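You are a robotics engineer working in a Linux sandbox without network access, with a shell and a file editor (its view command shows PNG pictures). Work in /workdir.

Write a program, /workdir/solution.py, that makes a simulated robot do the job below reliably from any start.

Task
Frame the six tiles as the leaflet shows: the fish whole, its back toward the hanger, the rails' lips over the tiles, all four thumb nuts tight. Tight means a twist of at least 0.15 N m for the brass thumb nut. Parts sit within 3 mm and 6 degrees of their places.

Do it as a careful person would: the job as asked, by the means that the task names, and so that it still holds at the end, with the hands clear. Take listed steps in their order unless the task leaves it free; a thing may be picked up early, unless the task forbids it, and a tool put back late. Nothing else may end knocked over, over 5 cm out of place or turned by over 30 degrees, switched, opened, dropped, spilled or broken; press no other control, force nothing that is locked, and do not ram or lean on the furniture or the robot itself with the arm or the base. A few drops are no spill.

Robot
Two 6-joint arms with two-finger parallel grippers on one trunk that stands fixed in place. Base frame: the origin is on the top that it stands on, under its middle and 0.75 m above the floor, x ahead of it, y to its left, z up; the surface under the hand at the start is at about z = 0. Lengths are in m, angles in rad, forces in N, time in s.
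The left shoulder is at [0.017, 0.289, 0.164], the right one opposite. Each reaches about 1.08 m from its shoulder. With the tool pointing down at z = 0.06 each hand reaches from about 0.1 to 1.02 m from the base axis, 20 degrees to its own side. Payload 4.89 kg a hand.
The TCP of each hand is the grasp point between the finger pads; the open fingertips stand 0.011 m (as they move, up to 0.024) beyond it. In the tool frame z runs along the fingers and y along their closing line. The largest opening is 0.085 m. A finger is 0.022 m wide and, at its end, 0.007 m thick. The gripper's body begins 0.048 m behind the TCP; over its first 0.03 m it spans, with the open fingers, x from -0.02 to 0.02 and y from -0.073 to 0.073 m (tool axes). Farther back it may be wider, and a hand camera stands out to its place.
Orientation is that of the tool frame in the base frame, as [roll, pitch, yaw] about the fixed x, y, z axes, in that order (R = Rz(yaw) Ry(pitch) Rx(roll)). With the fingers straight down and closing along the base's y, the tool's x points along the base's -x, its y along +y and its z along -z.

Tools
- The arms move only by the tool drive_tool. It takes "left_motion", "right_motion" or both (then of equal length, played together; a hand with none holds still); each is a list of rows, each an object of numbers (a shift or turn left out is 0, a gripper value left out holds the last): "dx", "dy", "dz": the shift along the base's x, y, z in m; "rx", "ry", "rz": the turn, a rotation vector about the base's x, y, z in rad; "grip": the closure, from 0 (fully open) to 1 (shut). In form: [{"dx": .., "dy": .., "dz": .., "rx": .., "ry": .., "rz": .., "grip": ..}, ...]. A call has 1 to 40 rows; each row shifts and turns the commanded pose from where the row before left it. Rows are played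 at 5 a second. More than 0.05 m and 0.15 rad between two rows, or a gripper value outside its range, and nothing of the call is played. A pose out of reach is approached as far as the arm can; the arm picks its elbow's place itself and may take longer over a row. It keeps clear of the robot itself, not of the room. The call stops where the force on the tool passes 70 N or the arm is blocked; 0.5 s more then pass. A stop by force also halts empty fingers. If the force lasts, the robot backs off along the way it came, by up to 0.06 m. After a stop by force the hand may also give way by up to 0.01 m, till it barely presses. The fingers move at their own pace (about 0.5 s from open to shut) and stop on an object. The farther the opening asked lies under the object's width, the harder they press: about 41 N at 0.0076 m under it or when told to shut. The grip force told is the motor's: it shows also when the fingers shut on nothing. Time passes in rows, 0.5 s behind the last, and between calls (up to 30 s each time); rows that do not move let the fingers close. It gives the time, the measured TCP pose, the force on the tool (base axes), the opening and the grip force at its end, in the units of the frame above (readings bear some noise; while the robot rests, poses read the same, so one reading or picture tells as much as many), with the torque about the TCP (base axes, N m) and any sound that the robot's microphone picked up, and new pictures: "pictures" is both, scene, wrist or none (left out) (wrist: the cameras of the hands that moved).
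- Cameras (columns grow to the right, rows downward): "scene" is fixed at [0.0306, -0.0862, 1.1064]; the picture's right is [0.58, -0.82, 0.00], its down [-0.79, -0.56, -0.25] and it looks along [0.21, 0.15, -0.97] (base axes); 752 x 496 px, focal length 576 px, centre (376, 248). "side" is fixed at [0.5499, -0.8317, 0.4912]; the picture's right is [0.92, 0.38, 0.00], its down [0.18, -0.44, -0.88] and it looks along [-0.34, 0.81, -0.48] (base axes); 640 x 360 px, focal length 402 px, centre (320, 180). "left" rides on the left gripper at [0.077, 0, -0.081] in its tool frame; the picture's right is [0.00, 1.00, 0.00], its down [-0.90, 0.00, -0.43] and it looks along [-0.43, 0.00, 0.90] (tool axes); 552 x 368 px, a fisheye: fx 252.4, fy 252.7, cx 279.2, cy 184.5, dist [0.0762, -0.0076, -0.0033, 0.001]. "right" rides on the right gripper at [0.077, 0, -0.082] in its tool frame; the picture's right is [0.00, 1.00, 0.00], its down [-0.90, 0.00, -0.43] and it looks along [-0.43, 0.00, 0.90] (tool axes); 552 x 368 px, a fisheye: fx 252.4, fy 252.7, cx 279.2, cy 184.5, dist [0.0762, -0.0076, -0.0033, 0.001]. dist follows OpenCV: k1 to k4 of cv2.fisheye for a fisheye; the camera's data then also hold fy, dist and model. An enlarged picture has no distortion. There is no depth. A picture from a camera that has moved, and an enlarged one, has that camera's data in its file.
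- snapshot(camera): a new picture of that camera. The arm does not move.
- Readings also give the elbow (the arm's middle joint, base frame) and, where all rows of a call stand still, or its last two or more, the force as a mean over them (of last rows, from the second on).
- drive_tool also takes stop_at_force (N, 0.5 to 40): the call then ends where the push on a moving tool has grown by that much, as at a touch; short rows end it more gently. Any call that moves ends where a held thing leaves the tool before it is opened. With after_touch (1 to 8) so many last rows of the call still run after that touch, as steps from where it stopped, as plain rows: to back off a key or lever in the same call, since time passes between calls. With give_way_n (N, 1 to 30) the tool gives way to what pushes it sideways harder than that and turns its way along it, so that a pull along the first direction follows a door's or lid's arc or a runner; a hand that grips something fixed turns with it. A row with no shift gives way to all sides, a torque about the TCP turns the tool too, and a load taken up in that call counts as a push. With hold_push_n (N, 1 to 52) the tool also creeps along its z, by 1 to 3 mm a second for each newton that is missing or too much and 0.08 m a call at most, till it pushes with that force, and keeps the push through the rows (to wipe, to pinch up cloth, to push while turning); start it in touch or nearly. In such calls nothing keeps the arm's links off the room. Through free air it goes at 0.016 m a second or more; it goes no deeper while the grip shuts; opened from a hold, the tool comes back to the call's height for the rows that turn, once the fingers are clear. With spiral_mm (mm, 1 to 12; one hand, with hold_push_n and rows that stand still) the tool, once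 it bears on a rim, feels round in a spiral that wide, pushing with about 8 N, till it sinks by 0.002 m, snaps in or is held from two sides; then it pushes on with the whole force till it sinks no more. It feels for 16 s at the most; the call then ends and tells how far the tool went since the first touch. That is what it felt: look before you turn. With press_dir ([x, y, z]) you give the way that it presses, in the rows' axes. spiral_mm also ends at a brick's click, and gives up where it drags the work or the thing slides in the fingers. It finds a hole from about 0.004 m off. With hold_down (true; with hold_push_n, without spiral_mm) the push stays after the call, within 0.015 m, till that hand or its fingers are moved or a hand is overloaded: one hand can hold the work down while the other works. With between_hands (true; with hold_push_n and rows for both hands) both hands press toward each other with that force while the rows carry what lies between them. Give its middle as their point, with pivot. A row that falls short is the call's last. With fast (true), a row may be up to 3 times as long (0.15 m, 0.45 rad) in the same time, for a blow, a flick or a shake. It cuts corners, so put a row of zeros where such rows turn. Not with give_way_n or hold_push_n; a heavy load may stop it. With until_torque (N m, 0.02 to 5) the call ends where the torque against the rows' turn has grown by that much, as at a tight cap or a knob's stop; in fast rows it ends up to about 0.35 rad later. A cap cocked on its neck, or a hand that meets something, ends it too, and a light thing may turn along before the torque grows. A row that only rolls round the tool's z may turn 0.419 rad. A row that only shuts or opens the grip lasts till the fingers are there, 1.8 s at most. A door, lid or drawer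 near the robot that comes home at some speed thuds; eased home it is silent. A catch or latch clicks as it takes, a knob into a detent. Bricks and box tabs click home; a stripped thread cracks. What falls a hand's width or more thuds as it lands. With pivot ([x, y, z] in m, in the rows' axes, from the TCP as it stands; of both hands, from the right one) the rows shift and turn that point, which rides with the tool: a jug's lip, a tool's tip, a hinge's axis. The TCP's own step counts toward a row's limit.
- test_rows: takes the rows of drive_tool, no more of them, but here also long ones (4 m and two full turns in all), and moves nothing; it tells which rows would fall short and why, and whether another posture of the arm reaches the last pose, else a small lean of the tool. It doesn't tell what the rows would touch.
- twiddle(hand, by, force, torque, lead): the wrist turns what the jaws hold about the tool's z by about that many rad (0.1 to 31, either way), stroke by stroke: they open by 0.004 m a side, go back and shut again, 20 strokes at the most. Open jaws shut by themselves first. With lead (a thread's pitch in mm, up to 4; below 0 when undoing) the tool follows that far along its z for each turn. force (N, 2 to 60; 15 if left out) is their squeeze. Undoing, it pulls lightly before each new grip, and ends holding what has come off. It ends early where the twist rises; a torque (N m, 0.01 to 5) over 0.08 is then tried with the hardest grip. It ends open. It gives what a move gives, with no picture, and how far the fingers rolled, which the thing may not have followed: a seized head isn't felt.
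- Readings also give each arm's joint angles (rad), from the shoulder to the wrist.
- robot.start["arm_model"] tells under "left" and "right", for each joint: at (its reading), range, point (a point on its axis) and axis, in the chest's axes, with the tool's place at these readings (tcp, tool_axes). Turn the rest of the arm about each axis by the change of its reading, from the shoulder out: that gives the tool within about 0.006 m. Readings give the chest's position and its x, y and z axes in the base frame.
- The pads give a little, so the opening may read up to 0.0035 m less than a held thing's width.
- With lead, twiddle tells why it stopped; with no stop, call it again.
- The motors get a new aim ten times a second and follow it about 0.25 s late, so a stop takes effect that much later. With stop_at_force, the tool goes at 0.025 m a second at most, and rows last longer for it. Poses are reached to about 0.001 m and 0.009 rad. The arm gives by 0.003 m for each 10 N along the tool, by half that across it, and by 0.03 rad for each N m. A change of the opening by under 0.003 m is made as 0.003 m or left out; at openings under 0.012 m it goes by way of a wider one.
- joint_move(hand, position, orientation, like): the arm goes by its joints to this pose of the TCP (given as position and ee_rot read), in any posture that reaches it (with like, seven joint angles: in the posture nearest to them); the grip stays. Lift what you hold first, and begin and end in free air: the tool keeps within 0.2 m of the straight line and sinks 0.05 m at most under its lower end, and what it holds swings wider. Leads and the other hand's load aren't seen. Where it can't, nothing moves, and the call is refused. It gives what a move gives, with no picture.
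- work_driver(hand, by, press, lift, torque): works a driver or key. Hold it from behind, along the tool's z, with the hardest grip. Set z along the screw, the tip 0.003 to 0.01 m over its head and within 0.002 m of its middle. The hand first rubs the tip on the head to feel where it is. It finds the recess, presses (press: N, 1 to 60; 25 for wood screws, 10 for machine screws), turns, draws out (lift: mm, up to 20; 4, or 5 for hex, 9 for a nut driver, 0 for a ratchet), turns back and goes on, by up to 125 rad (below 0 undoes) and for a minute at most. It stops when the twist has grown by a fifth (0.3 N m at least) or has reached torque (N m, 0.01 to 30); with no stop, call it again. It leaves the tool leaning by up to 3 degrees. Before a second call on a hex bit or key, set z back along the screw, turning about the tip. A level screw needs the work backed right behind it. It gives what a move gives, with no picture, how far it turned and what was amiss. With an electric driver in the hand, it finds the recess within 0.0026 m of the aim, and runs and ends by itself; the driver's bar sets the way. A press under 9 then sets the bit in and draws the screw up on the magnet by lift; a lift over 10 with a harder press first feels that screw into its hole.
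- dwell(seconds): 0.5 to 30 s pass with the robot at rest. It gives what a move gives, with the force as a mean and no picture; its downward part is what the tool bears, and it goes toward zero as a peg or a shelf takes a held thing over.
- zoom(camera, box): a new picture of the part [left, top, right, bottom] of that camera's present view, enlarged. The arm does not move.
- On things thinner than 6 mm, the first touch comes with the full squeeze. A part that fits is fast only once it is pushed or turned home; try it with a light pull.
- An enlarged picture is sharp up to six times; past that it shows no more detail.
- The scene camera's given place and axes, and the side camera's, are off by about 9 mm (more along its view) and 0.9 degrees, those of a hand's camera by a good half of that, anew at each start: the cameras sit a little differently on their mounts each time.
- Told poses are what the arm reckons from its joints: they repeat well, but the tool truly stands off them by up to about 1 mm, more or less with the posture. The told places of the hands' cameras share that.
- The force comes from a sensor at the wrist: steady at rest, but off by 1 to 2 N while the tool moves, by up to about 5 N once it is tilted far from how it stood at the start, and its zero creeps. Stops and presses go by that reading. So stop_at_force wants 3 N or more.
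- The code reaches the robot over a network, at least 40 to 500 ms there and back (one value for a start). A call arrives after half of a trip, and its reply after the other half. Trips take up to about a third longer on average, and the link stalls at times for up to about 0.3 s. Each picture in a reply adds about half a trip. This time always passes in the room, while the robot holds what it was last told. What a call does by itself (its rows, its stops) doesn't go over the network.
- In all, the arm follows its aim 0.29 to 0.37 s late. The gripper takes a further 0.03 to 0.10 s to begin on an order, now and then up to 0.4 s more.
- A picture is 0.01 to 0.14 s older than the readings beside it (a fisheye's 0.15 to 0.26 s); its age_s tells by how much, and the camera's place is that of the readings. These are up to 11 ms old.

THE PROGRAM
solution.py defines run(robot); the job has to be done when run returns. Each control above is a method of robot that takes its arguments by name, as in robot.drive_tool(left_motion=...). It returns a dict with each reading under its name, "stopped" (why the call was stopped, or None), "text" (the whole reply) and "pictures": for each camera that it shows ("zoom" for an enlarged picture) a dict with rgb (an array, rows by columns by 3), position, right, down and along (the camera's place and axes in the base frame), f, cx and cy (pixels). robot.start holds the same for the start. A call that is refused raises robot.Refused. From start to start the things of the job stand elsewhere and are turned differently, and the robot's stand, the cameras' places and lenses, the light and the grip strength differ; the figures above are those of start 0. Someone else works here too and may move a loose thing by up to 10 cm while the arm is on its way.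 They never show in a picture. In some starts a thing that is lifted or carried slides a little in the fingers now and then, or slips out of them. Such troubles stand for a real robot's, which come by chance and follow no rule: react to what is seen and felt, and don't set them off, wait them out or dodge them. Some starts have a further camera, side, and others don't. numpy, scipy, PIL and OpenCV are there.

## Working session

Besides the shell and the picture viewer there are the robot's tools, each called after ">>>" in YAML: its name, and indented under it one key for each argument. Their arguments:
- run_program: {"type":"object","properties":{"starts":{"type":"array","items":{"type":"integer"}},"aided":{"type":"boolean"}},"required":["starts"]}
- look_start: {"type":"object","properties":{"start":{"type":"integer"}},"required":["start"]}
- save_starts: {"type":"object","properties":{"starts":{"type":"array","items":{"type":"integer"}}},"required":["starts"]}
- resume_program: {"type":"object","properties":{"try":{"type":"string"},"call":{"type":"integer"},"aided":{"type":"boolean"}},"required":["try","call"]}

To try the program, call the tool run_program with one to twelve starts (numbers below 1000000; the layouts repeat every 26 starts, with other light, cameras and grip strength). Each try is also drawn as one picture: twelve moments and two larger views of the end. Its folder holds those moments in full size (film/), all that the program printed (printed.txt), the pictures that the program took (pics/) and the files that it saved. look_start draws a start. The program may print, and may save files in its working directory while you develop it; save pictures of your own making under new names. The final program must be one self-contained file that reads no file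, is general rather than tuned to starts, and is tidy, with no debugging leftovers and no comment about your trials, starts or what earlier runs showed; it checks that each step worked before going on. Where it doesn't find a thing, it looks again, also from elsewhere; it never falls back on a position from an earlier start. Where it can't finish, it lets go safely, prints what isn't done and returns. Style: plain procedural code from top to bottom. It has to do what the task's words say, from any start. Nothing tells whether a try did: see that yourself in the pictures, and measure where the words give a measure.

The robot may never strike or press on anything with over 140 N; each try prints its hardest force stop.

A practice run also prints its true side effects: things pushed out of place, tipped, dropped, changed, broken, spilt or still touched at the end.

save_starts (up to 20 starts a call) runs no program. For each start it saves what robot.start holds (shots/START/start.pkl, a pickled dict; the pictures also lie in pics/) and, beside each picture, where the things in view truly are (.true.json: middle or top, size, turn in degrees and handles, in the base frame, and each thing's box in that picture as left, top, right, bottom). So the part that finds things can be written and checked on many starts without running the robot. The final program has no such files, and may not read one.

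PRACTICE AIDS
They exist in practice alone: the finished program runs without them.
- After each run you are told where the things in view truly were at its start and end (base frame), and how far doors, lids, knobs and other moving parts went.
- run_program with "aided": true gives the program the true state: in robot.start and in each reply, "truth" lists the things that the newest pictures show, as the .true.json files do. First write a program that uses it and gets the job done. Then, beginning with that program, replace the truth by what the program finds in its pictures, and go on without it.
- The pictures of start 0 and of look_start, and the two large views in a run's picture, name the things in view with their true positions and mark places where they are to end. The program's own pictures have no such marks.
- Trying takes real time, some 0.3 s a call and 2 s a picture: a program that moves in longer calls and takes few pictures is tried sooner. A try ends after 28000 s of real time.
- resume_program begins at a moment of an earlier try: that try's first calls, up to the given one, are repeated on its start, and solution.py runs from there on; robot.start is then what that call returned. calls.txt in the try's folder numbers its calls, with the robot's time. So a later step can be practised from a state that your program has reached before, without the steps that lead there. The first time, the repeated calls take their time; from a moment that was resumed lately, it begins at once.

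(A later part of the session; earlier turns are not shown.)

```bash
cd /workdir; cat src/55_calibrate.py src/60_survey.py src/70_choose.py
```

```text
# ---------------------------------------------------------------- getting bearings

def board_points(margin):
    return outline_corners(SHAPES["board"], cell["board"], margin)


def area_round(pose, reach):
    return pose[:2, 3] + [[-reach], [reach]]


def scene_views():
    """The scene camera's views with the arms parked in one way after another, as each way hides other things."""
    for number in (2, 1, 0, 3, 4):
        for hand in HANDS + HANDS[:1]:
            park(hand, parking_spots(hand)[number])
        yield look("scene")


def overview():
    """The board and the leaflet as the scene camera sees them; None for one that it doesn't find."""
    board = leaflet = None
    for view in scene_views():
        board = find_board(view, BENCH, 0.65) if board is None else board
        leaflet = find_leaflet(view) if leaflet is None else leaflet
        if board is not None and leaflet is not None:
            return levelled(fit_flat(view, "board", board)[0], 0), leaflet
    return board, leaflet


def viewing_spot(hand, place, number):
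    """One of nine spots over a place, high and low and all round, if it leaves the arm ample room."""
    over = spot_at(*place[:2, 3], (0.19, 0.11)[number % 2])
    over[3] = polar_of(hand, over)[0] + np.radians(37.5) * (number - 4)
    side = (0.055, 0.055, -0.055, -0.055)[number % 4]
    offsets = [(-0.03, side), (0.02, side), (-0.03, -side), (0.02, -side), (0, 0), (0.05, 0)]
    spots = [spot_at(*moved(pose_of(over), [x, y, 0]), over[3]) for x, y in offsets]
    return next((spot for spot in spots if clearance(hand, spot, FULL_GAP, travelling=True) > 0.02), None)


def sight_board(view):
    """The board's pose in the frame of a camera that is not yet calibrated, or None."""
    pose = find_board(view, area_round(cell["board"], 0.25), 0.4)
    if pose is None:
        return None
    for reach in (8 * MM, 3 * MM):
        pose, share = fit_pose([view], SHAPES["board"], pose, [0.01] * 3 + [0.02] * 3, reach, 0.03, WIDE_REACHES)
    return inv(view["pose"]) @ pose if share > 0.55 else None


def solve_mount(cameras, sightings):
    """The camera's correction and the board's x, y and yaw that agree best with these sightings."""
    corners = [(x, y, 0.02) for x, y in STUDS]

    def misses(x):
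        gaps = [moved(camera @ small_move(x) @ sighting, corners) - moved(pose_at(x[6], x[7], 0, x[8]), corners)
                for camera, sighting in zip(cameras, sightings)]
        return np.concatenate([np.ravel(gaps), 0.1 * x[:6]])

    guess = cameras[-1] @ sightings[-1]
    return least_squares(misses, [0] * 6 + [*guess[:2, 3], yaw_of(guess)], loss="cauchy", f_scale=2 * MM).x


def calibrate_hand(hand):
    """Finds how the hand's camera sits on its mount, and where the board lies, from views all round."""
    views, cameras, sightings = [], [], []
    for number in range(9):
        spot = viewing_spot(hand, cell["board"], number)
        if spot is None or not travel(hand, spot, FULL_GAP):
            continue
        view = look(hand, board_points(0.025 if views else 0.06))
        sighting = sight_board(view)
        if sighting is None:
            continue
        views.append(view)
        cameras.append(view["pose"] @ inv(cell["correction"][hand]))
        sightings.append(sighting)
        rough = solve_mount(cameras, sightings)
        cell["correction"][hand], cell["board"] = small_move(rough), pose_at(rough[6], rough[7], 0, rough[8])
    if len(views) < 5:
        return False
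    for view, camera in zip(views, cameras):
        view["pose"] = camera @ cell["correction"][hand]

    def place(x, view):
        return view["pose"] @ inv(small_move(x)) @ inv(view["pose"]) @ cell["board"] @ pose_at(x[6], x[7], 0, x[8])

    x, share = fit_edges(views, SHAPES["board"], place, [0.005] * 3 + [0.01] * 6)
    cell["correction"][hand] = cell["correction"][hand] @ small_move(x)
    cell["board"] = cell["board"] @ pose_at(x[6], x[7], 0, x[8])
    note("calibrated", hand, len(views), share)
    return share > 0.55


def get_bearings():
    """Finds the board and the leaflet and calibrates the cameras on the board. Tells whether a hand can work."""
    for hand in HANDS:
        start = spot_of(hand)
        move(hand, np.array([min(start[0], DRAWN_BACK), *start[1:]]))
    for _ in range(3):
        board, leaflet = overview()
        if board is None:
            continue
        cell["board"], cell["leaflet"] = board, None if leaflet is None else pose_at(-SCENE_ERROR) @ leaflet
        cell["hands"] += [hand for hand in HANDS if hand not in cell["hands"] and calibrate_hand(hand)]
        if len(cell["hands"]) == 2 and apart(cell["board"], board) < 2 * SCENE_ERROR:
            break
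    if not cell["hands"] or board is None:
        return False
    shift, camera = cell["board"] @ inv(same_way_round(board)), cell["lens"]["scene"]["pose"]
    cell["correction"]["scene"] = inv(camera) @ shift @ camera
    cell["leaflet"] = None if leaflet is None else shift @ leaflet
    return True

# ---------------------------------------------------------------- keeping track of the loose parts
# A part is a dict of its kind, colour and pose, the distance from which it was seen, and whether it is sure
# to lie the right way up.

def footprint(kind, pose, margin=0.0):
    """Balls along a part that lies at this pose, as wide as it is and a margin wider."""
    (left, front, _), (right, back, _) = SHAPES[kind]["outline"]
    radius = (back - front) / 2
    ends = moved(pose, [(left + radius, front + radius, 0), (right - radius, front + radius, 0)])
    return chain(*ends, radius + margin, 1 + int((right - left) / 0.02))


def lies_flat(part):
    return part["pose"][2, 3] == 0 and part["pose"][2, 2] == 1


def solids(parts):
    return [(part["pose"], SHAPES[part["kind"]]) for part in parts]


def find_parts(view):
    """The parts that a view shows lying on the bench."""
    plan = from_above(view, BENCH, 12 * MM)
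    if plan is None:
        return []
    field, eye, found = edge_field(*plan[1:]), view["pose"][:3, 3], []
    for kind, (least_score, least_likeness) in CERTAINTY.items():
        for score, pose in best_matches(plan[0], field, outline_stencils(kind), 8, 0.02):
            taken = solids(found) + [(cell["board"], SHAPES["board"])]
            if score < least_score or from_things(footprint(kind, pose, -6 * MM), taken) < 0:
                continue
            if from_leaflet(chain(pose[:3, 3], eye, 0, 40)) < 0:
                continue
            likeness, colour, pose = read_part(view, kind, pose)
            if likeness > least_likeness:
                found.append({"kind": kind, "colour": colour, "pose": levelled(pose, 0),
                              "range": np.linalg.norm(pose[:3, 3] - eye)})
    return found


def alike(a, b):
    return a["kind"] == b["kind"] and a["colour"] == b["colour"]


def forget(part):
    cell["parts"] = [known for known in cell["parts"] if known is not part]


def take_stock(view):
    """Brings the list of parts up to date with a view."""
    for part in find_parts(view):
        same = next((known for known in cell["parts"] if alike(known, part) and apart(known["pose"], part["pose"]) < 0.015), part)
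        if same["range"] > 0.7 * part["range"]:
            same.update(part)
        same.setdefault("sure", not cell["mishap"])
        cell["parts"] = [known for known in cell["parts"] if not (part["colour"] and alike(known, part))
                         and from_things(footprint(part["kind"], part["pose"], -6 * MM), solids([known])) > 0] + [same]


def hand_views(near):
    """The hands' views of the bench from their lookouts, those nearest to a place first if one is given."""
    lookouts = [(hand, x, -INWARD[hand] * y, -INWARD[hand] * yaw) for group in (LOOKOUTS[:5], LOOKOUTS[5:])
                for hand in cell["hands"][::-1] for x, y, yaw in group]
    if near is not None:
        lookouts.sort(key=lambda lookout: apart(pose_at(*lookout[1:3]), near))
    for hand, x, y, yaw in lookouts:
        spots = [spot for turn in (0, 0.4, -0.4, 0.8, -0.8) for spot in windings(hand, pose_at(x, y, LOOKOUT_HEIGHT, yaw + turn))
                 if clearance(hand, spot, FULL_GAP, travelling=True) > 0.02]
        if spots and travel(hand, spots[0], FULL_GAP):
            yield look(hand)


def close_views(place, reach, numbers):
    """Views of what lies within reach of a place, from these viewing spots; by the nearer hand if it can."""
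    rim = moved(pose_at(*place[:3, 3]), [(reach * np.cos(turn), reach * np.sin(turn), 0) for turn in np.arange(8) * np.pi / 4])
    for hand, number in product(sorted(cell["hands"], key=lambda hand: apart(hand_pose(hand), place)), numbers):
        spot = viewing_spot(hand, place, number)
        if spot is not None and travel(hand, spot, FULL_GAP):
            yield look(hand, rim)


def search(found, near=None):
    """Looks over the bench, from one place after another, until found() says so. Tells whether it did."""
    for views in (hand_views(near), scene_views()):
        for view in views:
            take_stock(view)
            if found():
                return True
    return False


def kit_complete():
    return all(sum(part["kind"] == kind for part in cell["parts"]) >= count for kind, count in KIT.items())

# ---------------------------------------------------------------- choosing hand and grip
# A slot is a dict of name, kind, colour and pose, the last in the board's frame. It is filled once its part lies there,
# done once that is trued up or tight, and idle if a nut was turned on its stud without taking the thread.

def slot_of(name, kind, pose, colour=None):
    return {"name": name, "kind": kind, "colour": colour, "pose": pose, "filled": False, "done": False, "idle": False}


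def leaflet_steps():
    """The slots in the leaflet's order, in groups whose order within is free."""
    tiles = [[slot_of(f"{colour} tile", "tile", pose_at(column * TILE_PITCH, row * TILE_PITCH / 2, BOARD_TOP), colour)]
             for colour, (column, row) in TILE_PLACES.items()]
    x, y = STUDS[0]
    short = [slot_of(f"short rail at the {end}", "short rail", pose_at(side * x, 0, BOARD_TOP, side * np.pi / 2))
             for side, end in ((1, "tail"), (-1, "head"))]
    long = [slot_of(f"long rail at the {edge}", "long rail", pose_at(0, side * y, BOARD_TOP, (side > 0) * np.pi))
            for side, edge in ((1, "back"), (-1, "belly"))]
    nuts = [slot_of(f"thumb nut {number + 1}", "nut", pose_at(*stud, FRAME_TOP)) for number, stud in enumerate(STUDS)]
    return tiles + [short, long, nuts]


def fitted(but=None):
    """The parts that sit on the board, as (pose, shape) pairs."""
    return [(cell["board"] @ slot["pose"], SHAPES[slot["kind"]])
            for step in cell["steps"] for slot in step if slot["filled"] and slot is not but]


def assembly():
    """The board and the parts that sit on it as one shape."""
    whole = dict(SHAPES["board"])
    for pose, shape in fitted():
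        pose = inv(cell["board"]) @ pose
        whole["lines"] = whole["lines"] + [moved(pose, line) for line in shape["lines"]]
        whole["boxes"] = whole["boxes"] + [np.sort(moved(pose, box), axis=0) for box in shape["boxes"]]
        whole["rings"] = whole["rings"] + [(*moved(pose, ring[:3]), *ring[3:]) for ring in shape["rings"]]
        whole["posts"] = whole["posts"] + [post + [*pose[:2, 3], 0, pose[2, 3], pose[2, 3]] for post in shape["posts"]]
    return whole


def things(but=None):
    loose = [(part["pose"], SHAPES[part["kind"]]) for part in cell["parts"] if part is not but]
    return loose + [(cell["board"], SHAPES["board"])] + fitted(but)


def grip_width(kind, grip):
    """The width between the fingers: the part's thickness if they close on its top and bottom."""
    return SHAPES[kind]["outline"][1, 2] if abs(grip[2, 1]) > 0.7 else GRIPS[kind][1]


def open_gap(kind, grip):
    return grip_width(kind, grip) + GRIP_PLAY


def grips(kind):
    """The hand's upright poses on a part of this kind, with which it can be put in its slot."""
    side, width, tip, turns = GRIPS[kind]
    return [pose_at(0, side, tip + fingertip_drop(width), 2 * np.pi * turn / turns) for turn in range(turns)]


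def leaning_grips(part):
    """The hand's poses on a part however it lies, at all leans, each with the pads' lower corners as deep as they go."""
    kind, pose, others, found = part["kind"], part["pose"], things(but=part), []
    closings = [grip[:3, 1] for grip in grips(kind)] + [(0, 0, 1), (0, 0, -1)]
    for (x, y, z), lean in product(closings @ pose[:3, :3].T, LEANS):
        hand = pose_of(spot_at(*(pose @ middle_of(kind))[:3, 3], np.arctan2(-x, y), 0, np.arcsin(np.clip(z, -1, 1))))
        width = grip_width(kind, inv(pose) @ hand)
        tip = pose_of(spot_at(lean=lean)) @ pose_at(-7 * MM * np.clip(2 * lean, -1, 1), 0, fingertip_drop(width))
        for rise in np.arange(-5, 3.1, 1) * MM if abs(z) < STEEPEST_GRIP else ():
            deep = hand @ pose_at(z=rise) @ tip
            balls = hand_balls(spot_for(deep, 0)[None], width + GRIP_PLAY / 2)[0]
            if min((balls[:, 2] - balls[:, 3]).min(), from_things(balls, others)) > 2 * MM:
                found.append(inv(pose) @ deep)
                break
    return found


def ease(hand, kind, grip, spots, others):
    """How roomy it is to come down to these spots and grip or let go there: 1 if amply, below 0 if not at all.

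    It counts for less each time that the hand has failed there.
    """
    gap, load = open_gap(kind, grip), (SHAPES[kind], inv(grip))
    way = np.vstack([np.linspace(spot, aloft(spot, gap, load), 3) for spot in spots])
    arm = clearance(hand, way, gap, load)
    if arm <= 0:
        return -1.0
    gripper = hand_balls(way, gap)
    over_bench = (gripper[..., 2] - gripper[..., 3])[gripper[..., 3] > 0.01].min()
    failures = sum(failed == hand and np.abs((spot - spots[0]) * SPOT_SCALE).max() < 0.03 for failed, spot in cell["failures"])
    return min(1.0, arm / 0.015, from_things(gripper, others) / (5 * MM), over_bench / 0.012) * 0.5 ** failures


def picks(part, ways):
    """The ways to take a part with one of these grips: (ease, hand, the grip's number, the grip, the spot)."""
    found = [(ease(hand, part["kind"], grip, [spot], things(but=part)), hand, number, grip, spot)
             for hand in cell["hands"] for number, grip in enumerate(ways) for spot in windings(hand, part["pose"] @ grip)]
    return [pick for pick in found if pick[0] > 0]


def stand_off(slot, grip):
    """Where a tile is set down, in its slot's frame: off the ribs, and off a neighbour that is in a finger's way."""
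    if slot["kind"] != "tile":
        return np.eye(4)
    column, row = TILE_PLACES[slot["colour"]]
    laid = {TILE_PLACES[s["colour"]] for step in cell["steps"] for s in step if s["filled"] and s["kind"] == "tile"}
    across = int(abs(grip[1, 1]) > 0.5)
    out = np.array([column, row]) * OFF_THE_RIBS
    if laid & ({(column, -row)} if across else {(column - 1, row), (column + 1, row)}):
        out[across] *= STAND_OFF / OFF_THE_RIBS
        return pose_at(*out) if out[across] else None
    return pose_at(*out)


def puts(slot):
    """The ways to fill a slot: (ease, hand, the grip's number, the spot, the stroke a nut can be turned by, cost)."""
    found, kind = [], slot["kind"]
    for hand, (number, grip) in product(cell["hands"], enumerate(grips(kind))):
        offset = stand_off(slot, grip)
        for spot in [] if offset is None else windings(hand, cell["board"] @ slot["pose"] @ offset @ grip):
            for stroke in STROKES if kind == "nut" else [0.0]:
                sweep = np.linspace(spot, spot - spot_at(yaw=stroke), 1 + int(stroke / 0.3))
                cost = 0.5 * np.linalg.norm(offset[:2, 3]) / STAND_OFF - 0.3 * stroke
                found.append((ease(hand, kind, grip, sweep, []), hand, number, spot, stroke, cost))
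                if found[-1][0] >= 1:
                    break
    return [put for put in found if put[0] > 0]


def plans(parts, ways_in):
    """The ways to bring one of the parts straight to a slot, given as pairs of a slot and a put; best first."""
    found = []
    for part in filter(lies_flat, parts):
        for pick_ease, hand, number, grip, pick in picks(part, grips(part["kind"])):
            for slot, (put_ease, put_hand, put_number, put, stroke, cost) in ways_in:
                if hand != put_hand or (number != put_number and slot["kind"] != "nut"):
                    continue
                effort = np.abs((put - pick) * SPOT_SCALE).sum() + np.abs((spot_of(hand) - pick) * SPOT_SCALE).sum()
                cost += 0.3 * effort + 4 * max(0, np.linalg.norm(pick[:2] - ARM_BASE[hand]) - 0.7)
                found.append({"part": part, "slot": slot, "hand": hand, "grip": grip, "pick": pick, "put": put,
                              "stroke": stroke, "ease": min(pick_ease, put_ease), "cost": cost})
    return sorted(found, key=lambda plan: plan["cost"] - 4 * plan["ease"])


def free_places(part):
    """Poses on the bench with ample room all round for this part, the nearest first."""
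    places = [pose_at(x, y, 0, yaw_of(part["pose"]) + turn) for x in np.arange(0.14, 0.43, 0.03)
              for y in np.arange(-0.33, 0.34, 0.03) for turn in np.radians([0, 45, -45, 90, -90])]
    places.sort(key=lambda pose: apart(pose, part["pose"]) + 0.04 * abs(yaw_of(inv(pose) @ part["pose"])))
    for pose in places:
        balls = footprint(part["kind"], pose, 0.03)
        if from_things(balls, things(but=part)) > 0 and from_leaflet(balls) > 0.015:
            yield pose


def laying(kind, grip):
    """The hand's pose over a place for laying a part down as nearly upright as it can without letting it fall far.

    Also gives a cost for the tilt that is left, the fall and the hand's own tilt.
    """
    spots = np.array([spot_at(lean=lean, roll=roll) for lean, roll in LAYING_TILTS])
    ups = Rotation.from_euler("ZYX", spots[:, 3:]).as_matrix()[:, 2]
    corners, balls = outline_corners(SHAPES[kind], inv(grip)), hand_balls(spots, open_gap(kind, grip))
    heights = np.maximum(-(ups @ corners.T).min(axis=1), (1.4 * balls[..., 3] - balls[..., 2]).max(axis=1))
    costs = np.arccos(np.clip(ups @ grip[2, :3], -1, 1)) + 25 * (heights + ups @ corners.mean(axis=0))
    costs += 0.15 * np.abs(spots[:, 4:]).sum(axis=1)
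    hand = pose_at(z=heights[costs.argmin()]) @ pose_of(spots[costs.argmin()])
    return inv(levelled(hand @ inv(grip), 0)) @ hand, costs.min()


def detours(parts, ways_in):
    """The ways to move a part that lies awkwardly to a free place, from which it can be taken upright; best first."""
    enough, found = 0.95 * max(put[0] for _, put in ways_in), []
    for part in parts:
        kind, ways_out = part["kind"], []
        for pick_ease, hand, _, grip, pick in picks(part, leaning_grips(part)):
            over, cost = laying(kind, grip)
            ways_out.append({"part": part, "slot": None, "hand": hand, "grip": grip, "pick": pick, "over": over,
                             "ease": pick_ease, "cost": 3 * cost + 0.5 * np.abs(pick[4:]).sum() - 1.5 * pick_ease})
        places = list(islice((pose for pose in islice(free_places(part), 200 if ways_out else 0)
                              if any(plan["ease"] >= enough for plan in plans([dict(part, pose=pose)], ways_in))), 16))
        for plan in sorted(ways_out, key=lambda plan: plan["cost"])[:12] if places else ():
            spots = [spot for pose in places for spot in windings(plan["hand"], pose @ plan["over"])]
            eases = [ease(plan["hand"], kind, plan["grip"], [spot], things(but=part)) for spot in spots]
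            if max(eases, default=0) > 0.3:
                found.append(dict(plan, put=spots[np.argmax(np.array(eases) - [0.01 * abs(spot - plan["pick"])[3] for spot in spots])]))
    return sorted(found, key=lambda plan: plan["cost"])
```

```bash
cd /workdir; cat src/80_handle.py src/90_job.py
```

```text
# ---------------------------------------------------------------- taking and carrying

def holds(hand, kind):
    return abs(gap_of(hand) - GRIPS[kind][1]) < 4 * MM


def lift(hand, load=None):
    move(hand, aloft(spot_of(hand), gap_of(hand), load))


def lower(hand, z, force):
    """Goes down along the fingers till they meet something, to this height at the lowest. Gives the height reached."""
    move(hand, at_height(spot_of(hand), z), pace=0.004, stop_at_force=force)
    return spot_of(hand)[2]


def let_go(hand, kind):
    set_gap(hand, GRIPS[kind][1] + 5 * MM)
    lift(hand)


def differ(a, b, shift, turn):
    return apart(a, b) > shift or abs(yaw_of(inv(a) @ b)) > turn


def confirm(hand, part):
    """Measures a part that lies flat from close by. Tells whether it lies as it was thought to."""
    kind, before = part["kind"], part["pose"]
    view = look(hand, outline_corners(SHAPES[kind], before, 0.025))
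    likeness, colour, pose = read_part(view, kind, search_edges([view], SHAPES[kind], before, 8 * MM, 0.05) @ pose_at(0, GRIPS[kind][0]))
    note("confirm", kind, part["colour"], likeness, inv(before) @ pose)
    if likeness < CERTAINTY[kind][1] or colour != part["colour"]:
        forget(part)
        return False
    part["pose"] = pose_at(*pose[:2, 3], 0, yaw_of(before if kind == "nut" else pose))
    part["range"] = 0.0
    return not differ(before, part["pose"], 8 * MM, 0.15)


def close_on(hand, spot, gap):
    """Comes down to a spot with the fingers this far open, and shuts them if it gets there."""
    above = at_height(spot, spot[2] + 0.02)
    move(hand, above, gap=gap)
    settle(hand, above)
    if lower(hand, spot[2], 5) < spot[2] + 2.5 * MM:
        set_gap(hand, 0)
    note("close on", hand, (spot_of(hand) - spot) * 1000, gap_of(hand), cell["reading"][hand + "_finger_force"])


def grasp(hand, part, grip):
    """Grips a part, which then counts as loose no more, and tells whether the hand holds it."""
    kind, spot = part["kind"], spot_for(part["pose"] @ grip, spot_of(hand)[3])
    forget(part)
    close_on(hand, spot, open_gap(kind))
    if holds(hand, kind):
        return True
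    cell["failures"].append((hand, spot))
    set_gap(hand, open_gap(kind))
    lift(hand)
    return False


def measure_load(hand, load):
    """The load as it now sits in the fingers, or None if it isn't found there."""
    shape, held = load
    view = look(hand, outline_corners(shape, hand_pose(hand) @ held, 0.008))
    spreads = [3 * MM, MM, 2 * MM, 0.01, 0.06, 0.015]
    x, share = max((fit_edges([view], shape, lambda x, view: view["hand"] @ small_move(x) @ held, spreads, reaches)
                    for reaches in (REACHES, WIDE_REACHES)), key=lambda fit: fit[1])
    note("load", small_move(x), share)
    return (shape, small_move(x) @ held) if share > 0.45 else None


def match_board(view, guess):
    """The pose near the guess at which the board, with all that sits on it, matches the view best; and how well."""
    return max((fit_pose([view], assembly(), guess, BOARD_SPREADS, reach, turn, REACHES[:2])
                for reach, turn in ((4 * MM, 0.02), (14 * MM, 0.06))), key=lambda fit: fit[1])


def spot_board(view):
    """The like for a board that may lie anywhere in the view."""
    guess = find_board(view, area_round(cell["board"], 0.25), 0.3)
    return (None, 0.0) if guess is None else match_board(view, guess)


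def locate_board(hand, load=None):
    """Measures the board anew from where the hand is. Gives the view, or None if it doesn't show the board."""
    view = look(hand, board_points(0.008), load)
    pose, share = match_board(view, cell["board"])
    if share < 0.7:
        whole = look(hand, None, load)
        elsewhere, better = spot_board(whole)
        note("board doubtful", share, better)
        if better > max(share, match_board(whole, pose)[1]) + 0.05:
            view, pose, share = whole, elsewhere, better
    if share < 0.4:
        return None
    before, cell["board"] = cell["board"], pose
    bare = dict(view, blockers=view["blockers"] + fitted())
    fine, fine_share = fit_pose([bare], SHAPES["board"], pose, BOARD_SPREADS, reaches=REACHES[1:])
    view["board"] = fine if fine_share > 0.6 else pose
    note("board", inv(before) @ view["board"], share, fine_share, (inv(pose) @ fine)[:3, 3] * 1000)
    cell["board"] = levelled(view["board"], 0)
    return view


def set_down(hand, kind, load, spot):
    """Lays the load on the bench at this spot of the hand. Gives the pose in which it was laid there."""
    if travel(hand, aloft(spot, open_gap(kind), load), open_gap(kind), load):
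        move(hand, at_height(spot, spot[2] + 0.015))
    lower(hand, spot[2] - 6 * MM, 4)
    pose = hand_pose(hand) @ load[1]
    let_go(hand, kind)
    return pose


def tow_board():
    """Draws the board by a bare stud toward the middle of the bench, the way on which least lies about."""
    middle = cell["board"][:2, 3]
    way = complex(*HANDIEST_PLACE - middle)
    shifts = [way * min(1, TOW / abs(way)) * np.exp(1j * turn) for turn in (0, 0.4, -0.4, 0.8, -0.8)]
    ends = [pose_at(shift.real, shift.imag) @ cell["board"] for shift in shifts]
    balls = np.vstack([footprint(part["kind"], part["pose"]) for part in cell["parts"]])
    end = max(ends, key=lambda pose: min(from_things(balls, [(pose, SHAPES["board"])]), 0.01))
    shift = spot_at(*end[:2, 3] - middle)
    studs = [cell["board"] @ slot["pose"] for slot in cell["steps"][-1] if not slot["filled"]]
    for stud in sorted(studs, key=lambda stud: -stud[:2, 3] @ shift[:2]):
        for hand, turn in product(cell["hands"], np.arange(4) * np.pi / 2):
            for spot in windings(hand, pose_at(*stud[:2, 3], FRAME_TOP + 2 * MM + fingertip_drop(0), np.angle(way) + turn)):
                if clearance(hand, [spot, spot + shift], 0.025) > 0.015 and travel(hand, aloft(spot, 0.025), 0.025, later=[spot]):
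                    before = cell["board"]
                    if locate_board(hand) is None or differ(before, cell["board"], 5 * MM, 0.05):
                        return
                    close_on(hand, spot + spot_at(*(cell["board"] @ inv(before) @ stud - stud)[:2, 3]), 0.025)
                    if abs(gap_of(hand) - 5 * MM) < 3 * MM:
                        move(hand, spot_of(hand) + shift, pace=0.005, stop_at_force=20)
                        cell["board"] = end
                    set_gap(hand, 0.025)
                    move(hand, at_height(spot_of(hand), 0.15), gap=FULL_GAP)
                    locate_board(hand)
                    note("towed", inv(before) @ cell["board"])
                    return


# ---------------------------------------------------------------- fitting a part

def line_up(hand, kind, load, target):
    """Measures load and board and brings the load over its target. Gives the hand's spot for it to sit there."""
    before, load = cell["board"], measure_load(hand, load)
    view = load and locate_board(hand, load)
    if view is None or differ(before, cell["board"], 0.015, 0.15):
        return None
    place = view["board"] @ target
    if kind == "nut":
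        close = look(hand, outline_corners(SHAPES["stud"], place, 0.008), load)
        stud, share = fit_pose([close], SHAPES["stud"], place, [MM, MM, 1e-5, 1e-4, 1e-4, 1e-4], 1.5 * MM)
        note("stud fit", inv(hand_pose(hand)) @ stud @ inv(place) @ hand_pose(hand), share)
        place = stud if share > 0.6 else place
    goal = spot_for(levelled(place, target[2, 3]) @ inv(levelled(load[1], load[1][2, 3])), spot_of(hand)[3])
    settle(hand, goal + spot_at(z=HOVER[kind]))
    return goal


def rub(hand, trace, push):
    """Pushes the load down and moves it through these points, which are in the board's axes and start where it is."""
    steps = np.diff([(0, 0), (0, 0), *trace], axis=0)
    play(hand, [row_of(cell["board"][:3, :2] @ step, [0, 0, 0]) for step in steps], hold_push_n=push)


def seat_tile(hand, goal, offset):
    """Sets a tile down and, with a light push on it, rubs it in between the ribs and up to those that it is near."""
    left = lower(hand, goal[2] - 3 * MM, 4) - goal[2]
    if left > 4 * MM:
        note("caught", left * 1000)
        return False
    to_and_fro = [] if abs(offset[0]) > 0.5 * MM else [(x * MM, 0) for x in (2, 2, -2, -2, 0)]
    rub(hand, [*to_and_fro, -np.sign(offset.round(3)) * (OFF_THE_RIBS + RIB_PLAY) * (np.abs(offset) < STAND_OFF / 2)], 4)
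    note("down", left * 1000, (spot_of(hand) - goal)[2] * 1000, cell["board"][:3, :2].T @ (spot_of(hand) - goal)[:3] * 1000, cell["reading"][hand + "_ft_force"])
    return True


def seat_rail(hand, goal, outward):
    """Slips a rail over its studs, rubbing it round where it catches on them or on a lap, and draws it outward."""
    for height, force in ((11.5 * MM, 4), (0, 8)):
        z = lower(hand, goal[2] + height - 2 * MM, force)
        note("rail at", (spot_of(hand) - goal) * 1000, cell["reading"][hand + "_ft_force"], cell["reading"][hand + "_moment"])
        if z > goal[2] + height + 1.5 * MM:
            rub(hand, RUBBING, force + 2)
            note("rubbed", (spot_of(hand) - goal) * 1000, cell["reading"][hand + "_ft_force"], cell["reading"][hand + "_moment"])
        if spot_of(hand)[2] > goal[2] + height + 1.5 * MM:
            return False
        if height:
            move(hand, spot_of(hand) + spot_at(*1.5 * MM * outward))
    return True


def seat_nut(hand, goal):
    """Feels a nut on to its stud: it is on when it sinks deeper than it does at a touch beside its hole."""
    def touch(x, y):
        above = goal + spot_at(*pose_of(goal)[:3, :3] @ [x, y, 12 * MM])
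        move(hand, at_height(spot_of(hand), above[2]))
        settle(hand, above)
        z = lower(hand, goal[2] + 2 * MM, 3)
        note("touch", x * 1000, y * 1000, (z - goal[2]) * 1000)
        return z

    on_tip = touch(0, 4 * MM)
    return any(on_tip - touch(*1.4 * dither) > 1.5 * MM for dither in DITHERS)


def bring_down(hand, slot, load, target):
    """Lowers the load into its place, measuring anew and aiming a little aside when it catches. Tells whether it sits."""
    kind = slot["kind"]
    if line_up(hand, kind, load, target) is None:
        return False
    for dither in np.zeros((2, 2)) if kind == "nut" else 0.8 * DITHERS:
        goal = line_up(hand, kind, load, target @ pose_at(*dither))
        if goal is None or not holds(hand, kind):
            return False
        if (seat_nut(hand, goal) if kind == "nut" else seat_tile(hand, goal, (target - slot["pose"])[:2, 3]) if kind == "tile"
                else seat_rail(hand, goal, -(cell["board"] @ target)[:3, 1])):
            return True
        move(hand, at_height(spot_of(hand), goal[2] + HOVER[kind]))
    return False


def grip_anew(hand, start, z, gap):
    """Lets go of the nut, turns back to the stroke's start and grips again at this height."""
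    back = on_grid(np.array([*start[:2], z, *start[3:]]) - spot_of(hand))
    count = max(1, int(np.ceil(abs(back[3]) / 0.4)))
    play(hand, [{"grip": closure(0.031)}] + [{"rz": back[3] / count}] * count
         + [row_of([*back[:2] * (np.abs(back[:2]) > 1.5 * MM), min(0.0, back[2])], [0, 0, 0]), {"grip": closure(gap)}])


def run_down(hand, stroke):
    """Runs a nut down its stud in quick strokes with a light grip. Tells whether it came to bear."""
    start, total, count = spot_of(hand), 0.0, int(np.ceil(stroke / 0.4))
    play(hand, [{"dz": -MM}])
    for _ in range(int(LONGEST_RUN / stroke) + 1):
        bears = "torque grew" in (play(hand, [{"rz": -stroke / count}] * count, until_torque=0.15) or "")
        total += start[3] - spot_of(hand)[3]
        grip_anew(hand, start, start[2] - total / (2 * np.pi) * THREAD_PITCH, 0 if bears else 0.021)
        if bears or not holds(hand, "nut"):
            break
    note("run down", total, bears, (spot_of(hand) - start) * 1000)
    return bears


def tighten(hand, stroke, unloaded):
    """Turns a nut on in small steps with the hardest grip, reading the torque after each. Tells whether it is tight."""
    start, torques = spot_of(hand), []
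    for _ in range(3):
        for _ in range(int(min(stroke, 0.8) / TIGHTENING_STEP)):
            play(hand, [{"rz": -TIGHTENING_STEP}])
            torques.append(cell["reading"][hand + "_moment"][2] - unloaded)
            if torques[-1] > AMPLY_TIGHT or sum(torque > TIGHT for torque in torques[-4:]) == 4:
                note("tight", np.array(torques), unloaded)
                return True
        grip_anew(hand, start, start[2], 0)
    note("not tight", np.array(torques), unloaded)
    return False


def measure_slot(hand, slot, offset=np.eye(4)):
    """The pose of the part in a slot, in the slot's frame, or None if no such part lies there."""
    view = locate_board(hand)
    if view is None:
        return None
    view["blockers"] += fitted(but=slot)
    home = view["board"] @ slot["pose"]
    turn = 1e-4 if slot["kind"] == "nut" else 0.03
    pose, share = fit_pose([view], SHAPES[slot["kind"]], home @ offset, [2 * MM, 2 * MM, 2 * MM, 0.03, 0.03, turn], 3 * MM, turn)
    note("slot", slot["name"], inv(home) @ pose, share)
    return inv(home) @ pose if share > 0.4 else None


def nudge(hand, slot, outward, proud):
    """Pushes a tile that stands proud of its place by that much inward, with the shut fingers."""
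    start = spot_of(hand)
    way = (cell["board"][:3, :2] @ outward)
    reach = np.abs(way @ pose_of(start)[:3, :2]) @ SHUT_FINGERS
    edge = moved(cell["board"] @ slot["pose"], [*24 * MM * outward, 3 * MM + fingertip_drop(0)]) + reach * way
    square = yaw_of(cell["board"]) + np.round((start[3] - yaw_of(cell["board"])) / (np.pi / 2)) * np.pi / 2
    end = spot_at(*edge - RIB_PLAY * way, square)
    behind = end + spot_at(*way * (proud + 5 * MM))
    move(hand, at_height(behind, end[2] + 0.025), gap=0)
    settle(hand, at_height(behind, end[2] + 0.025))
    if lower(hand, end[2], 4) < end[2] + 2 * MM:
        move(hand, end, pace=0.003, stop_at_force=8)
        note("nudge", outward, proud * 1000, (spot_of(hand) - end)[:3] @ way * 1000)
        move(hand, behind)
    lift(hand)
    move(hand, start, gap=open_gap("tile"))


def true_up(hand, slot, offset):
    """Pushes a laid tile in from its free sides till it leaves room for the rails. Gives its pose in the slot."""
    column, row = TILE_PLACES[slot["colour"]]
    sides = [np.array(side, float) for side in ((0, row), (column, 0)) if any(side)]
    offset = measure_slot(hand, slot, offset)
    for _ in range(4):
        if offset is None:
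            break
        corners = outline_corners(SHAPES["tile"], offset)[:, :2]
        proud, outward = max((((corners @ side).max() - 24 * MM, side) for side in sides), key=lambda pair: pair[0])
        if proud < 1.1 * MM:
            break
        nudge(hand, slot, outward, proud)
        offset = measure_slot(hand, slot, pose_at(*offset[:2, 3] * (1 - np.abs(outward))))
    return offset


def fit_part(plan, load):
    """Puts the held part in its slot and lets go. Gives its pose in the slot, or None while the hand still has it."""
    hand, slot, kind = plan["hand"], plan["slot"], plan["slot"]["kind"]
    target = inv(cell["board"]) @ pose_of(plan["put"]) @ inv(plan["grip"])
    unloaded = cell["reading"][hand + "_moment"][2]
    if not bring_down(hand, slot, load, target):
        return None
    if kind == "nut":
        slot["tight"] = run_down(hand, plan["stroke"]) and tighten(hand, plan["stroke"], unloaded)
    let_go(hand, kind)
    slot["filled"] = True
    return true_up(hand, slot, inv(slot["pose"]) @ target) if kind == "tile" else measure_slot(hand, slot)

# ---------------------------------------------------------------- the job

def choices(parts, slots):
    """The plans to try for filling one of the slots, best first."""
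    ways_in = [(slot, put) for slot in slots for put in puts(slot)]
    if not ways_in:
        return []
    direct = plans(parts, ways_in)
    if direct and direct[0]["ease"] >= 0.6 * max(put[0] for _, put in ways_in):
        return direct
    return [plan for plan in detours(parts, ways_in) if not direct or plan["ease"] > direct[0]["ease"]] + direct


def work_on(slots):
    """Makes one attempt to bring a part to one of these slots."""
    def candidates():
        return [part for part in cell["parts"] if alike(part, slots[0])]

    if len(candidates()) < len(slots):
        search(lambda: len(candidates()) >= len(slots), cell["last seen"])
    kind = slots[0]["kind"]
    gap = open_gap(kind)
    for plan in choices(candidates(), slots)[:8]:
        hand, part, load = plan["hand"], plan["part"], (SHAPES[kind], inv(plan["grip"]))
        over_put = aloft(plan["put"], gap, load)
        note("plan", plan["slot"]["name"] if plan["slot"] else "detour", hand, plan["pick"], plan["put"], plan["ease"], plan.get("stroke"))
        if travel(hand, aloft(plan["pick"], gap, load), gap, later=[plan["pick"], over_put, plan["put"]]):
            break
        cell["failures"].append((hand, plan["pick"]))
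    else:
        return
    cell["last seen"] = part["pose"]
    if not confirm(hand, part) or not grasp(hand, part, plan["grip"]):
        return
    lift(hand, load)
    if plan["slot"] is not None and holds(hand, kind) and travel(hand, over_put, gap, load, [plan["put"]]):
        fit_part(plan, load)
    if holds(hand, kind) and not (plan["slot"] or {}).get("filled"):
        if plan["slot"]:
            cell["failures"].append((hand, plan["put"]))
        part["pose"] = levelled(set_down(hand, kind, load, plan["pick" if plan["slot"] else "put"]), 0)
        cell["parts"].append(part)
    elif not (plan["slot"] or {}).get("filled"):
        note("DROPPED", kind, spot_of(hand))
        cell["last seen"] = hand_pose(hand)


def cramped():
    """Whether the board lies so that the hands have little room at a slot that is still to fill."""
    return any(all(put[0] < 0.5 for put in puts(slot)) for step in cell["steps"] for slot in step if not slot["filled"])


def assemble():
    if cramped():
        tow_board()
    for step in cell["steps"]:
        for _ in range(len(step) * 2 + 6):
            slots = [slot for slot in step if not slot["filled"]]
            if slots:
                work_on(slots)
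        if not all(slot["filled"] for slot in step):
            return


def run(robot):
    begin(robot)
    if get_bearings():
        search(kit_complete)
        assemble()
    for hand in HANDS:
        park(hand, parking_spots(hand)[0])
    undone = [slot["name"] for step in cell["steps"] for slot in step if not slot["filled"]]
    print("Not done: " + ", ".join(undone) if undone else "The frame is finished.")
```

```bash
cd /workdir; for f in dev/build.sh dev/edit.py dev/resume.sh dev/rec.py dev/log.py dev/truth.py dev/drops.py dev/data.py dev/head.py dev/feas.py tmp/s1.py; do echo "### $f"; cat $f; done; ls runs | tail -30
```

```text
### dev/build.sh
#!/bin/bash
# usage: build.sh [extra files...]
cd /workdir; (for f in src/*.py "$@"; do cat $f; echo; done) | python3 -c "
import sys,re
t=sys.stdin.read()
t=re.sub(r'\n+(# -{20,})',r'\n\n\n\1',t).rstrip()+'\n'
open('solution.py','w').write(t)"
python3 -m py_compile solution.py
### dev/edit.py
import re
def sub(f,a,b):
    f='/workdir/src/'+f+'.py'; t=open(f).read(); assert t.count(a)==1,(f,a,t.count(a)); open(f,'w').write(t.replace(a,b))
def func(f,name,new):
    f='/workdir/src/'+f+'.py'; t=open(f).read(); i=t.index('def '+name+'('); j=i+4
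    m=re.search(r'\n\n\n|\n*\Z',t[j:])
    out=t[:i]+new.strip('\n')+t[j+m.start():] if new else t[:i]+t[j+m.end():]
    open(f,'w').write(out)
### dev/resume.sh
#!/bin/bash
# usage: resume.sh run call [extra files]   builds a solution that goes on from a dumped state
cd /workdir; python3 - "$1" "$2" <<'P' > tmp/state.py
import sys,base64,zlib
b=base64.b64encode(zlib.compress(open(f'runs/{sys.argv[1]}/state_{sys.argv[2]}.pkl','rb').read())).decode()
print(f'''
def begin(robot):
    import base64,zlib
    cell.clear(); cell.update(pickle.loads(zlib.decompress(base64.b64decode("{b}"))))
    for v in cell['lens'].values(): v['rgb']=np.zeros(v['size'],np.uint8)
    cell.update(robot=robot,reading=robot.start); NCALL[0]={sys.argv[2]}
    if 'left_position' not in robot.start: call('dwell',seconds=.5)
def get_bearings(): return True
def kit_complete(): return True
_search3=search
def search(found,near=None): return True if found is kit_complete else _search3(found,near)
''')
P
shift; shift; dev/build.sh dev/truth.py dev/log.py dev/rec.py tmp/state.py "$@"
### dev/rec.py
_look=look
def look(camera,points=None,load=None):
    v=_look(camera,points,load)
    import inspect
    D.append({**{k:x for k,x in v.items() if k not in('log','rgb','blockers')},'blockers':list(v['blockers']),'jpg':cv2.imencode('.png',v['rgb'])[1],'camera':camera,'t':cell['reading']['clock'],'by':[f.function for f in inspect.stack(0)[1:4]],'board':cell['board'],'filled':[s['name'] for st in cell['steps'] for s in st if s['filled']],'truth':TRUTH[0]})
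    return v
TRUTH=[None]
_call=call
def call(name,**a):
    r=_call(name,**a)
    if 'truth' in r: TRUTH[0]=r['truth']
    s=r.get('stopped')
    if s and 'grew by' not in s and 'as much as was asked' not in s: note('STOP',s[:150])
    if 'sound' in r.get('text','').lower(): note('SOUND',[x for x in r['text'].split('\n') if 'sound' in x.lower()])
    return r
_run=run
def run(robot):
    try: _run(robot)
    except SystemExit: print('gave up')
    finally: pickle.dump(D,open('D.pkl','wb'))

_search=search
def search(found,near=None):
    if near is None: return _search(found,near)
    n=[0]
    def f():
        n[0]+=1
        if n[0]>3 and not found(): raise StopIteration
        return found()
    try: return _search(f,near)
    except (StopIteration,RuntimeError): 
        note('GIVE UP'); raise SystemExit

NCALL=[0]
_call2=call
def call(name,**a):
    NCALL[0]+=1
    return _call2(name,**a)
def dump_state():
    S={k:v for k,v in cell.items() if k not in('robot','reading')}
    S['lens']={k:{**{a:b for a,b in v.items() if a not in('log','rgb')},'size':v['rgb'].shape} for k,v in cell['lens'].items()}
    pickle.dump(S,open('state_%d.pkl'%NCALL[0],'wb'))
_work_on=work_on
def work_on(slots):
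    dump_state(); note('STATE',NCALL[0])
    return _work_on(slots)
### dev/log.py
import pickle,time
D=[]; LOG=open('log.txt','w')
def fmt(a):
    if isinstance(a,np.ndarray) and a.shape==(4,4): return str(np.round(a[:3,3]*1000,1).tolist()+np.round(np.degrees(Rotation.from_matrix(a[:3,:3]).as_rotvec()),1).tolist())
    if isinstance(a,np.ndarray): return str(np.round(a,3).tolist())
    if isinstance(a,float): return '%.3g'%a
    return str(a)
def note(*a): print('%4.0f'%cell['reading']['clock'],*map(fmt,a),file=LOG,flush=True)
### dev/truth.py
def truth_list(T):
    out=[]
    for t in T:
        p=pose_at(t['centre'][0],t['centre'][1],0,np.radians(t['yaw'])); n=t['name']
        if 'backboard' in n: out.append(dict(kind='board',colour=None,pose=p@pose_at(0,-.011)))
        elif 'tile picture leaflet' in n: out.append(dict(kind='leaflet',colour=None,pose=p@pose_at(0,-.0965)))
        elif 'picture tile' in n: out.append(dict(kind='tile',colour=n.split()[0],pose=p))
        elif 'frame rail' in n: out.append(dict(kind=n.split()[0]+' rail',colour=None,pose=p@pose_at(0,-.002)))
        elif 'thumb nut' in n: out.append(dict(kind='nut',colour=None,pose=p))
    return out
### dev/drops.py
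def drop_some(kinds,seed):
    g=np.random.default_rng(seed)
    for kind in kinds:
        parts=[p for p in cell['parts'] if p['kind']==kind]
        opts=[(pk,p) for p in parts for pk in picks(p,grips(kind)) if pk[0]>.2]
        g.shuffle(opts); opts.sort(key=lambda o:-round(o[0][0],1))
        for (e,hand,n,grip,pick),part in opts[:12]:
            load=(SHAPES[kind],inv(grip)); gap=open_gap(kind)
            for _ in range(30):
                u=g.random()
                xy=np.array(STUDS[g.integers(4)])+g.normal(0,.003 if kind=='nut' else .012,2) if u<.55 else g.uniform(-1,1,2)*[.1,.075]
                spot=spot_at(*moved(cell['board'],[*xy,.085]),pick[3]+g.uniform(-1,1))
                if clearance(hand,spot,gap,load,travelling=True)>.01: break
            else: continue
            if travel(hand,aloft(pick,gap,load),gap,later=[pick,spot]): break
        else: continue
        if not confirm(hand,part) or not grasp(hand,part,grip): continue
        lift(hand,load); travel(hand,spot,gap,load)
        set_gap(hand,gap+.01); call('dwell',seconds=2)
        place=hand_pose(hand)@pose_at(*g.normal(0,.02,2))
        vs=list(islice(close_views(place,STRAY_REACH,(4,6,2,0,8)),3))
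        for d in D[-len(vs):]: d.update(drop=(kind,part['colour']),place=place,parts=[dict(p) for p in cell['parts']],leaflet=cell['leaflet'])
        key={'tile':f"{part['colour']} picture tile",'nut':'brass thumb nut'}.get(kind) or kind.replace(' ',' frame ')
        tr=min([t for t in TRUTH[0] if t['name']==key],key=lambda t:np.linalg.norm(t['centre'][:2]-place[:2,3]))
        ws=list(islice(close_views(pose_at(*tr['centre']),np.linalg.norm(SHAPES[kind]['outline'][1,:2])+.012,(3,5,7,1,4,2,6)),3))
        for d in D[-len(ws):]: d.update(drop=(kind,part['colour']),place=place,fine=1)
        note('DROP',kind,part['colour'],place,len(vs))
### dev/data.py
exec(open('/workdir/dev/head.py').read())
FILES=[f for f in sorted(glob.glob('/workdir/runs/010_start*/D.pkl')+glob.glob('/workdir/runs/016_start*/D.pkl')) if '010_start4' not in f]
def load(f):
    D=pickle.load(open(f,'rb'))
    return D
def lit(v):
    v['log']=np.log(v['rgb'].astype(np.float32)+25); return v
def name(f): return f.split('/')[-2]
def run_views(run):
    D=pickle.load(open(f'/workdir/runs/{run}/D.pkl','rb'))
    return D
def V(v):
    v=dict(v); v['rgb']=cv2.imdecode(v['jpg'],1); v['blockers']=list(v['blockers']); return lit(v)
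def state(v):
    cell['steps']=leaflet_steps(); cell['board']=v['board']
    for st in cell['steps']:
        for s in st: s['filled']=s['name'] in v['filled']
def drop_sets(runs=None):
    out=[]
    for f in sorted(glob.glob('/workdir/runs/*/D.pkl')):
        run=name(f)
        if run<'024' or (runs and not any(run.startswith(r) for r in runs)): continue
        last=None
        for v in pickle.load(open(f,'rb')):
            if 'drop' in v:
                if last is None or not np.array_equal(last,v['place']): out.append((run,[]))
                out[-1][1].append(v); last=v['place']
    return out
def true_of(v):
    kind,col=v['drop']; key={'tile':f'{col} picture tile','nut':'brass thumb nut'}.get(kind) or kind.replace(' ',' frame ')
    T=[t for t in v['truth'] if t['name']==key]
    return min(T,key=lambda t:np.linalg.norm(t['centre'][:2]-v['place'][:2,3])) if T else None
### dev/head.py
import glob,pickle,sys
for f in sorted(glob.glob('/workdir/src/*.py')): exec(compile(open(f).read(),f,'exec'))
sys.path.insert(0,'/workdir/dev')
from tile import tile as montage
def ortho(view,pose,z,x0,x1,y0,y1,res):
    xs=np.arange(x0,x1,res)+res/2; ys=np.arange(y1,y0,-res)-res/2
    X,Y=np.meshgrid(xs,ys); P=np.stack([X,Y,0*X+z],-1)
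    return sample(view['rgb'],project(view,moved(pose,P)))
def overlay(view,shape,pose,k=1,img=None,col=(255,0,0)):
    im=cv2.resize(view['rgb'],None,fx=k,fy=k,interpolation=cv2.INTER_CUBIC) if img is None else img
    p,d,r=edge_samples(view,shape,pose)
    for u in project(view,moved(pose,p)): cv2.circle(im,tuple(int(a) for a in np.round(((u+.5)*k-.5)*16)),10,col,-1,cv2.LINE_AA,4)
    return im
def save(name,ims,cols=3,k=1): cv2.imwrite('/workdir/tmp/'+name+'.png',montage(ims,cols,k)[...,::-1])
import json,time
exec(open('/workdir/dev/truth.py').read())
def layout(n):
    T=[]
    for f in glob.glob(f'/workdir/shots/{n}/pics/*.true.json'):
        for t in truth_list(json.load(open(f))['things']):
            if not any(t['kind']==u['kind'] and apart(t['pose'],u['pose'])<.003 for u in T): T.append(t)
    if not any(t['kind']=='leaflet' for t in T): T.append(dict(kind='leaflet',colour=None,pose=pose_at(.49,.03,0,-np.pi/2),guess=1))
    return T
def fake_start(n):
    class R: start=pickle.load(open(f'/workdir/shots/{n}/start.pkl','rb'))
    begin(R); return R
### dev/feas.py
exec(open('/workdir/dev/head.py').read())
for n in (map(int,sys.argv[1:]) if sys.argv[1:] else range(26)):
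    fake_start(n); T=layout(n); t0=time.time()
    cell.update(steps=leaflet_steps(),hands=HANDS,leaflet=[t for t in T if t['kind']=='leaflet'][0]['pose'],board=[t for t in T if t['kind']=='board'][0]['pose'],parts=[t for t in T if t['kind'] in GRIPS])
    at={h:parking_spots(h)[0] for h in HANDS}; spot_of=lambda h:at[h]; gap_of=lambda h:0.05
    def follow(hand,path,gap=None):
        if path is None: return False
        at[hand]=path[-1]; return True
    out=[len(cell['parts'])]
    if 'make_room' in globals():
        b=best_tow(); 
        if b is not None: cell['board']=b; out.append('TOW')
    def route(p):
        h=p['hand']; k=p['part']['kind']; g=open_gap(k); L=(SHAPES[k],inv(p['grip'])); a,b=aloft(p['pick'],g,L),aloft(p['put'],g,L)
        if not travel(h,a,g,later=[p['pick'],b,p['put']]): return 'nopath1'
        if clearance(h,p['pick'],g,L,at[other(h)])<0: return 'blocked pick'
        if not travel(h,b,g,L,[p['put']]): return 'nopath2'
        if clearance(h,p['put'],g,L,at[other(h)])<0: return 'blocked put'
    for step in cell['steps']:
        for _ in range(len(step)*2):
            S=[s for s in step if not s['filled']]
            if not S: break
            P=[p for p in cell['parts'] if alike(p,S[0])]
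            if not P: out.append('missing '+S[0]['name']); break
            errs=[]
            for p in choices(P,S)[:8]:
                r=route(p)
                if not r: break
                errs.append(r)
            else: out.append(('FAIL',S[0]['name'],errs,np.round(P[0]['pose'][:2,3],2).tolist())); S[0]['filled']=True; continue
            if errs: out.append((S[0]['name'],errs))
            if p['slot'] is None:
                out.append(f"{S[0]['name']} detour {p['hand'][0]} e{p['ease']:.2f} l{np.degrees(p['pick'][4]):.0f}"); p['part']['pose']=levelled(pose_of(p['put'])@inv(p['grip']),0); continue
            if p['ease']<.6 or (p['stroke'] and p['stroke']<1.5): out.append((p['slot']['name'],round(p['ease'],2),round(float(p['stroke']),1)))
            p['slot']['filled']=True; forget(p['part'])
    print(n,round(time.time()-t0),out,flush=True)
### tmp/s1.py
exec(open('/workdir/dev/data.py').read())
S=drop_sets(sys.argv[1:] or ['026']); ims=[]; out=[]
for i,(run,vs) in enumerate(S):
    t=true_of(vs[-1]); state(vs[0]); cell['parts']=vs[0]['parts']; kind,col=vs[0]['drop']; views=[V(v) for v in vs]; place=vs[0]['place']
    t0=time.time(); mid=SHAPES[kind]['outline'].mean(0)
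    P=list(islice(rough_poses(views[:3],kind,place),3))
    d=[int(np.linalg.norm(p[:3,3]-t['centre'])*1000) for p in P]; t1=time.time()
    p,s=exact_pose(views[3:] or views,kind,P[np.argmin(d)])
    if kind=='tile': p=way_up(views,p,col)
    wrong=[round(exact_pose(views[:3],kind,q)[1],2) for q,e in zip(P,d) if e>20]
    print(i,kind,t['tilt'],t['yaw'],'%.0fs %.0fs'%(t1-t0,time.time()-t1),d,(round(float(s),2),int(np.linalg.norm(moved(p,mid)-t['centre'])*1000),int(np.degrees(np.arccos(p[2,2]))),int(np.degrees(yaw_of(p)))),wrong,flush=True)
    out.append((run,kind,col,p,vs[0]['parts'],vs[0]['board'],vs[0]['filled'],vs[0]['leaflet']))
pickle.dump(out,open('/workdir/tmp/strays_%s.pkl'%sys.argv[1],'wb'))
014_start17
015_start17
016_start13
016_start15
016_start16
016_start18
016_start20
016_start4
016_start5
017_start15
017_start16
017_start8
018_start17
019_start10
019_start17
020_start1
020_start20
020_start21
020_start3
020_start4
020_start5
021_start4
022_start5
022_start7
023_start5
024_start5
025_start11
025_start9
026_start12
026_start14
```

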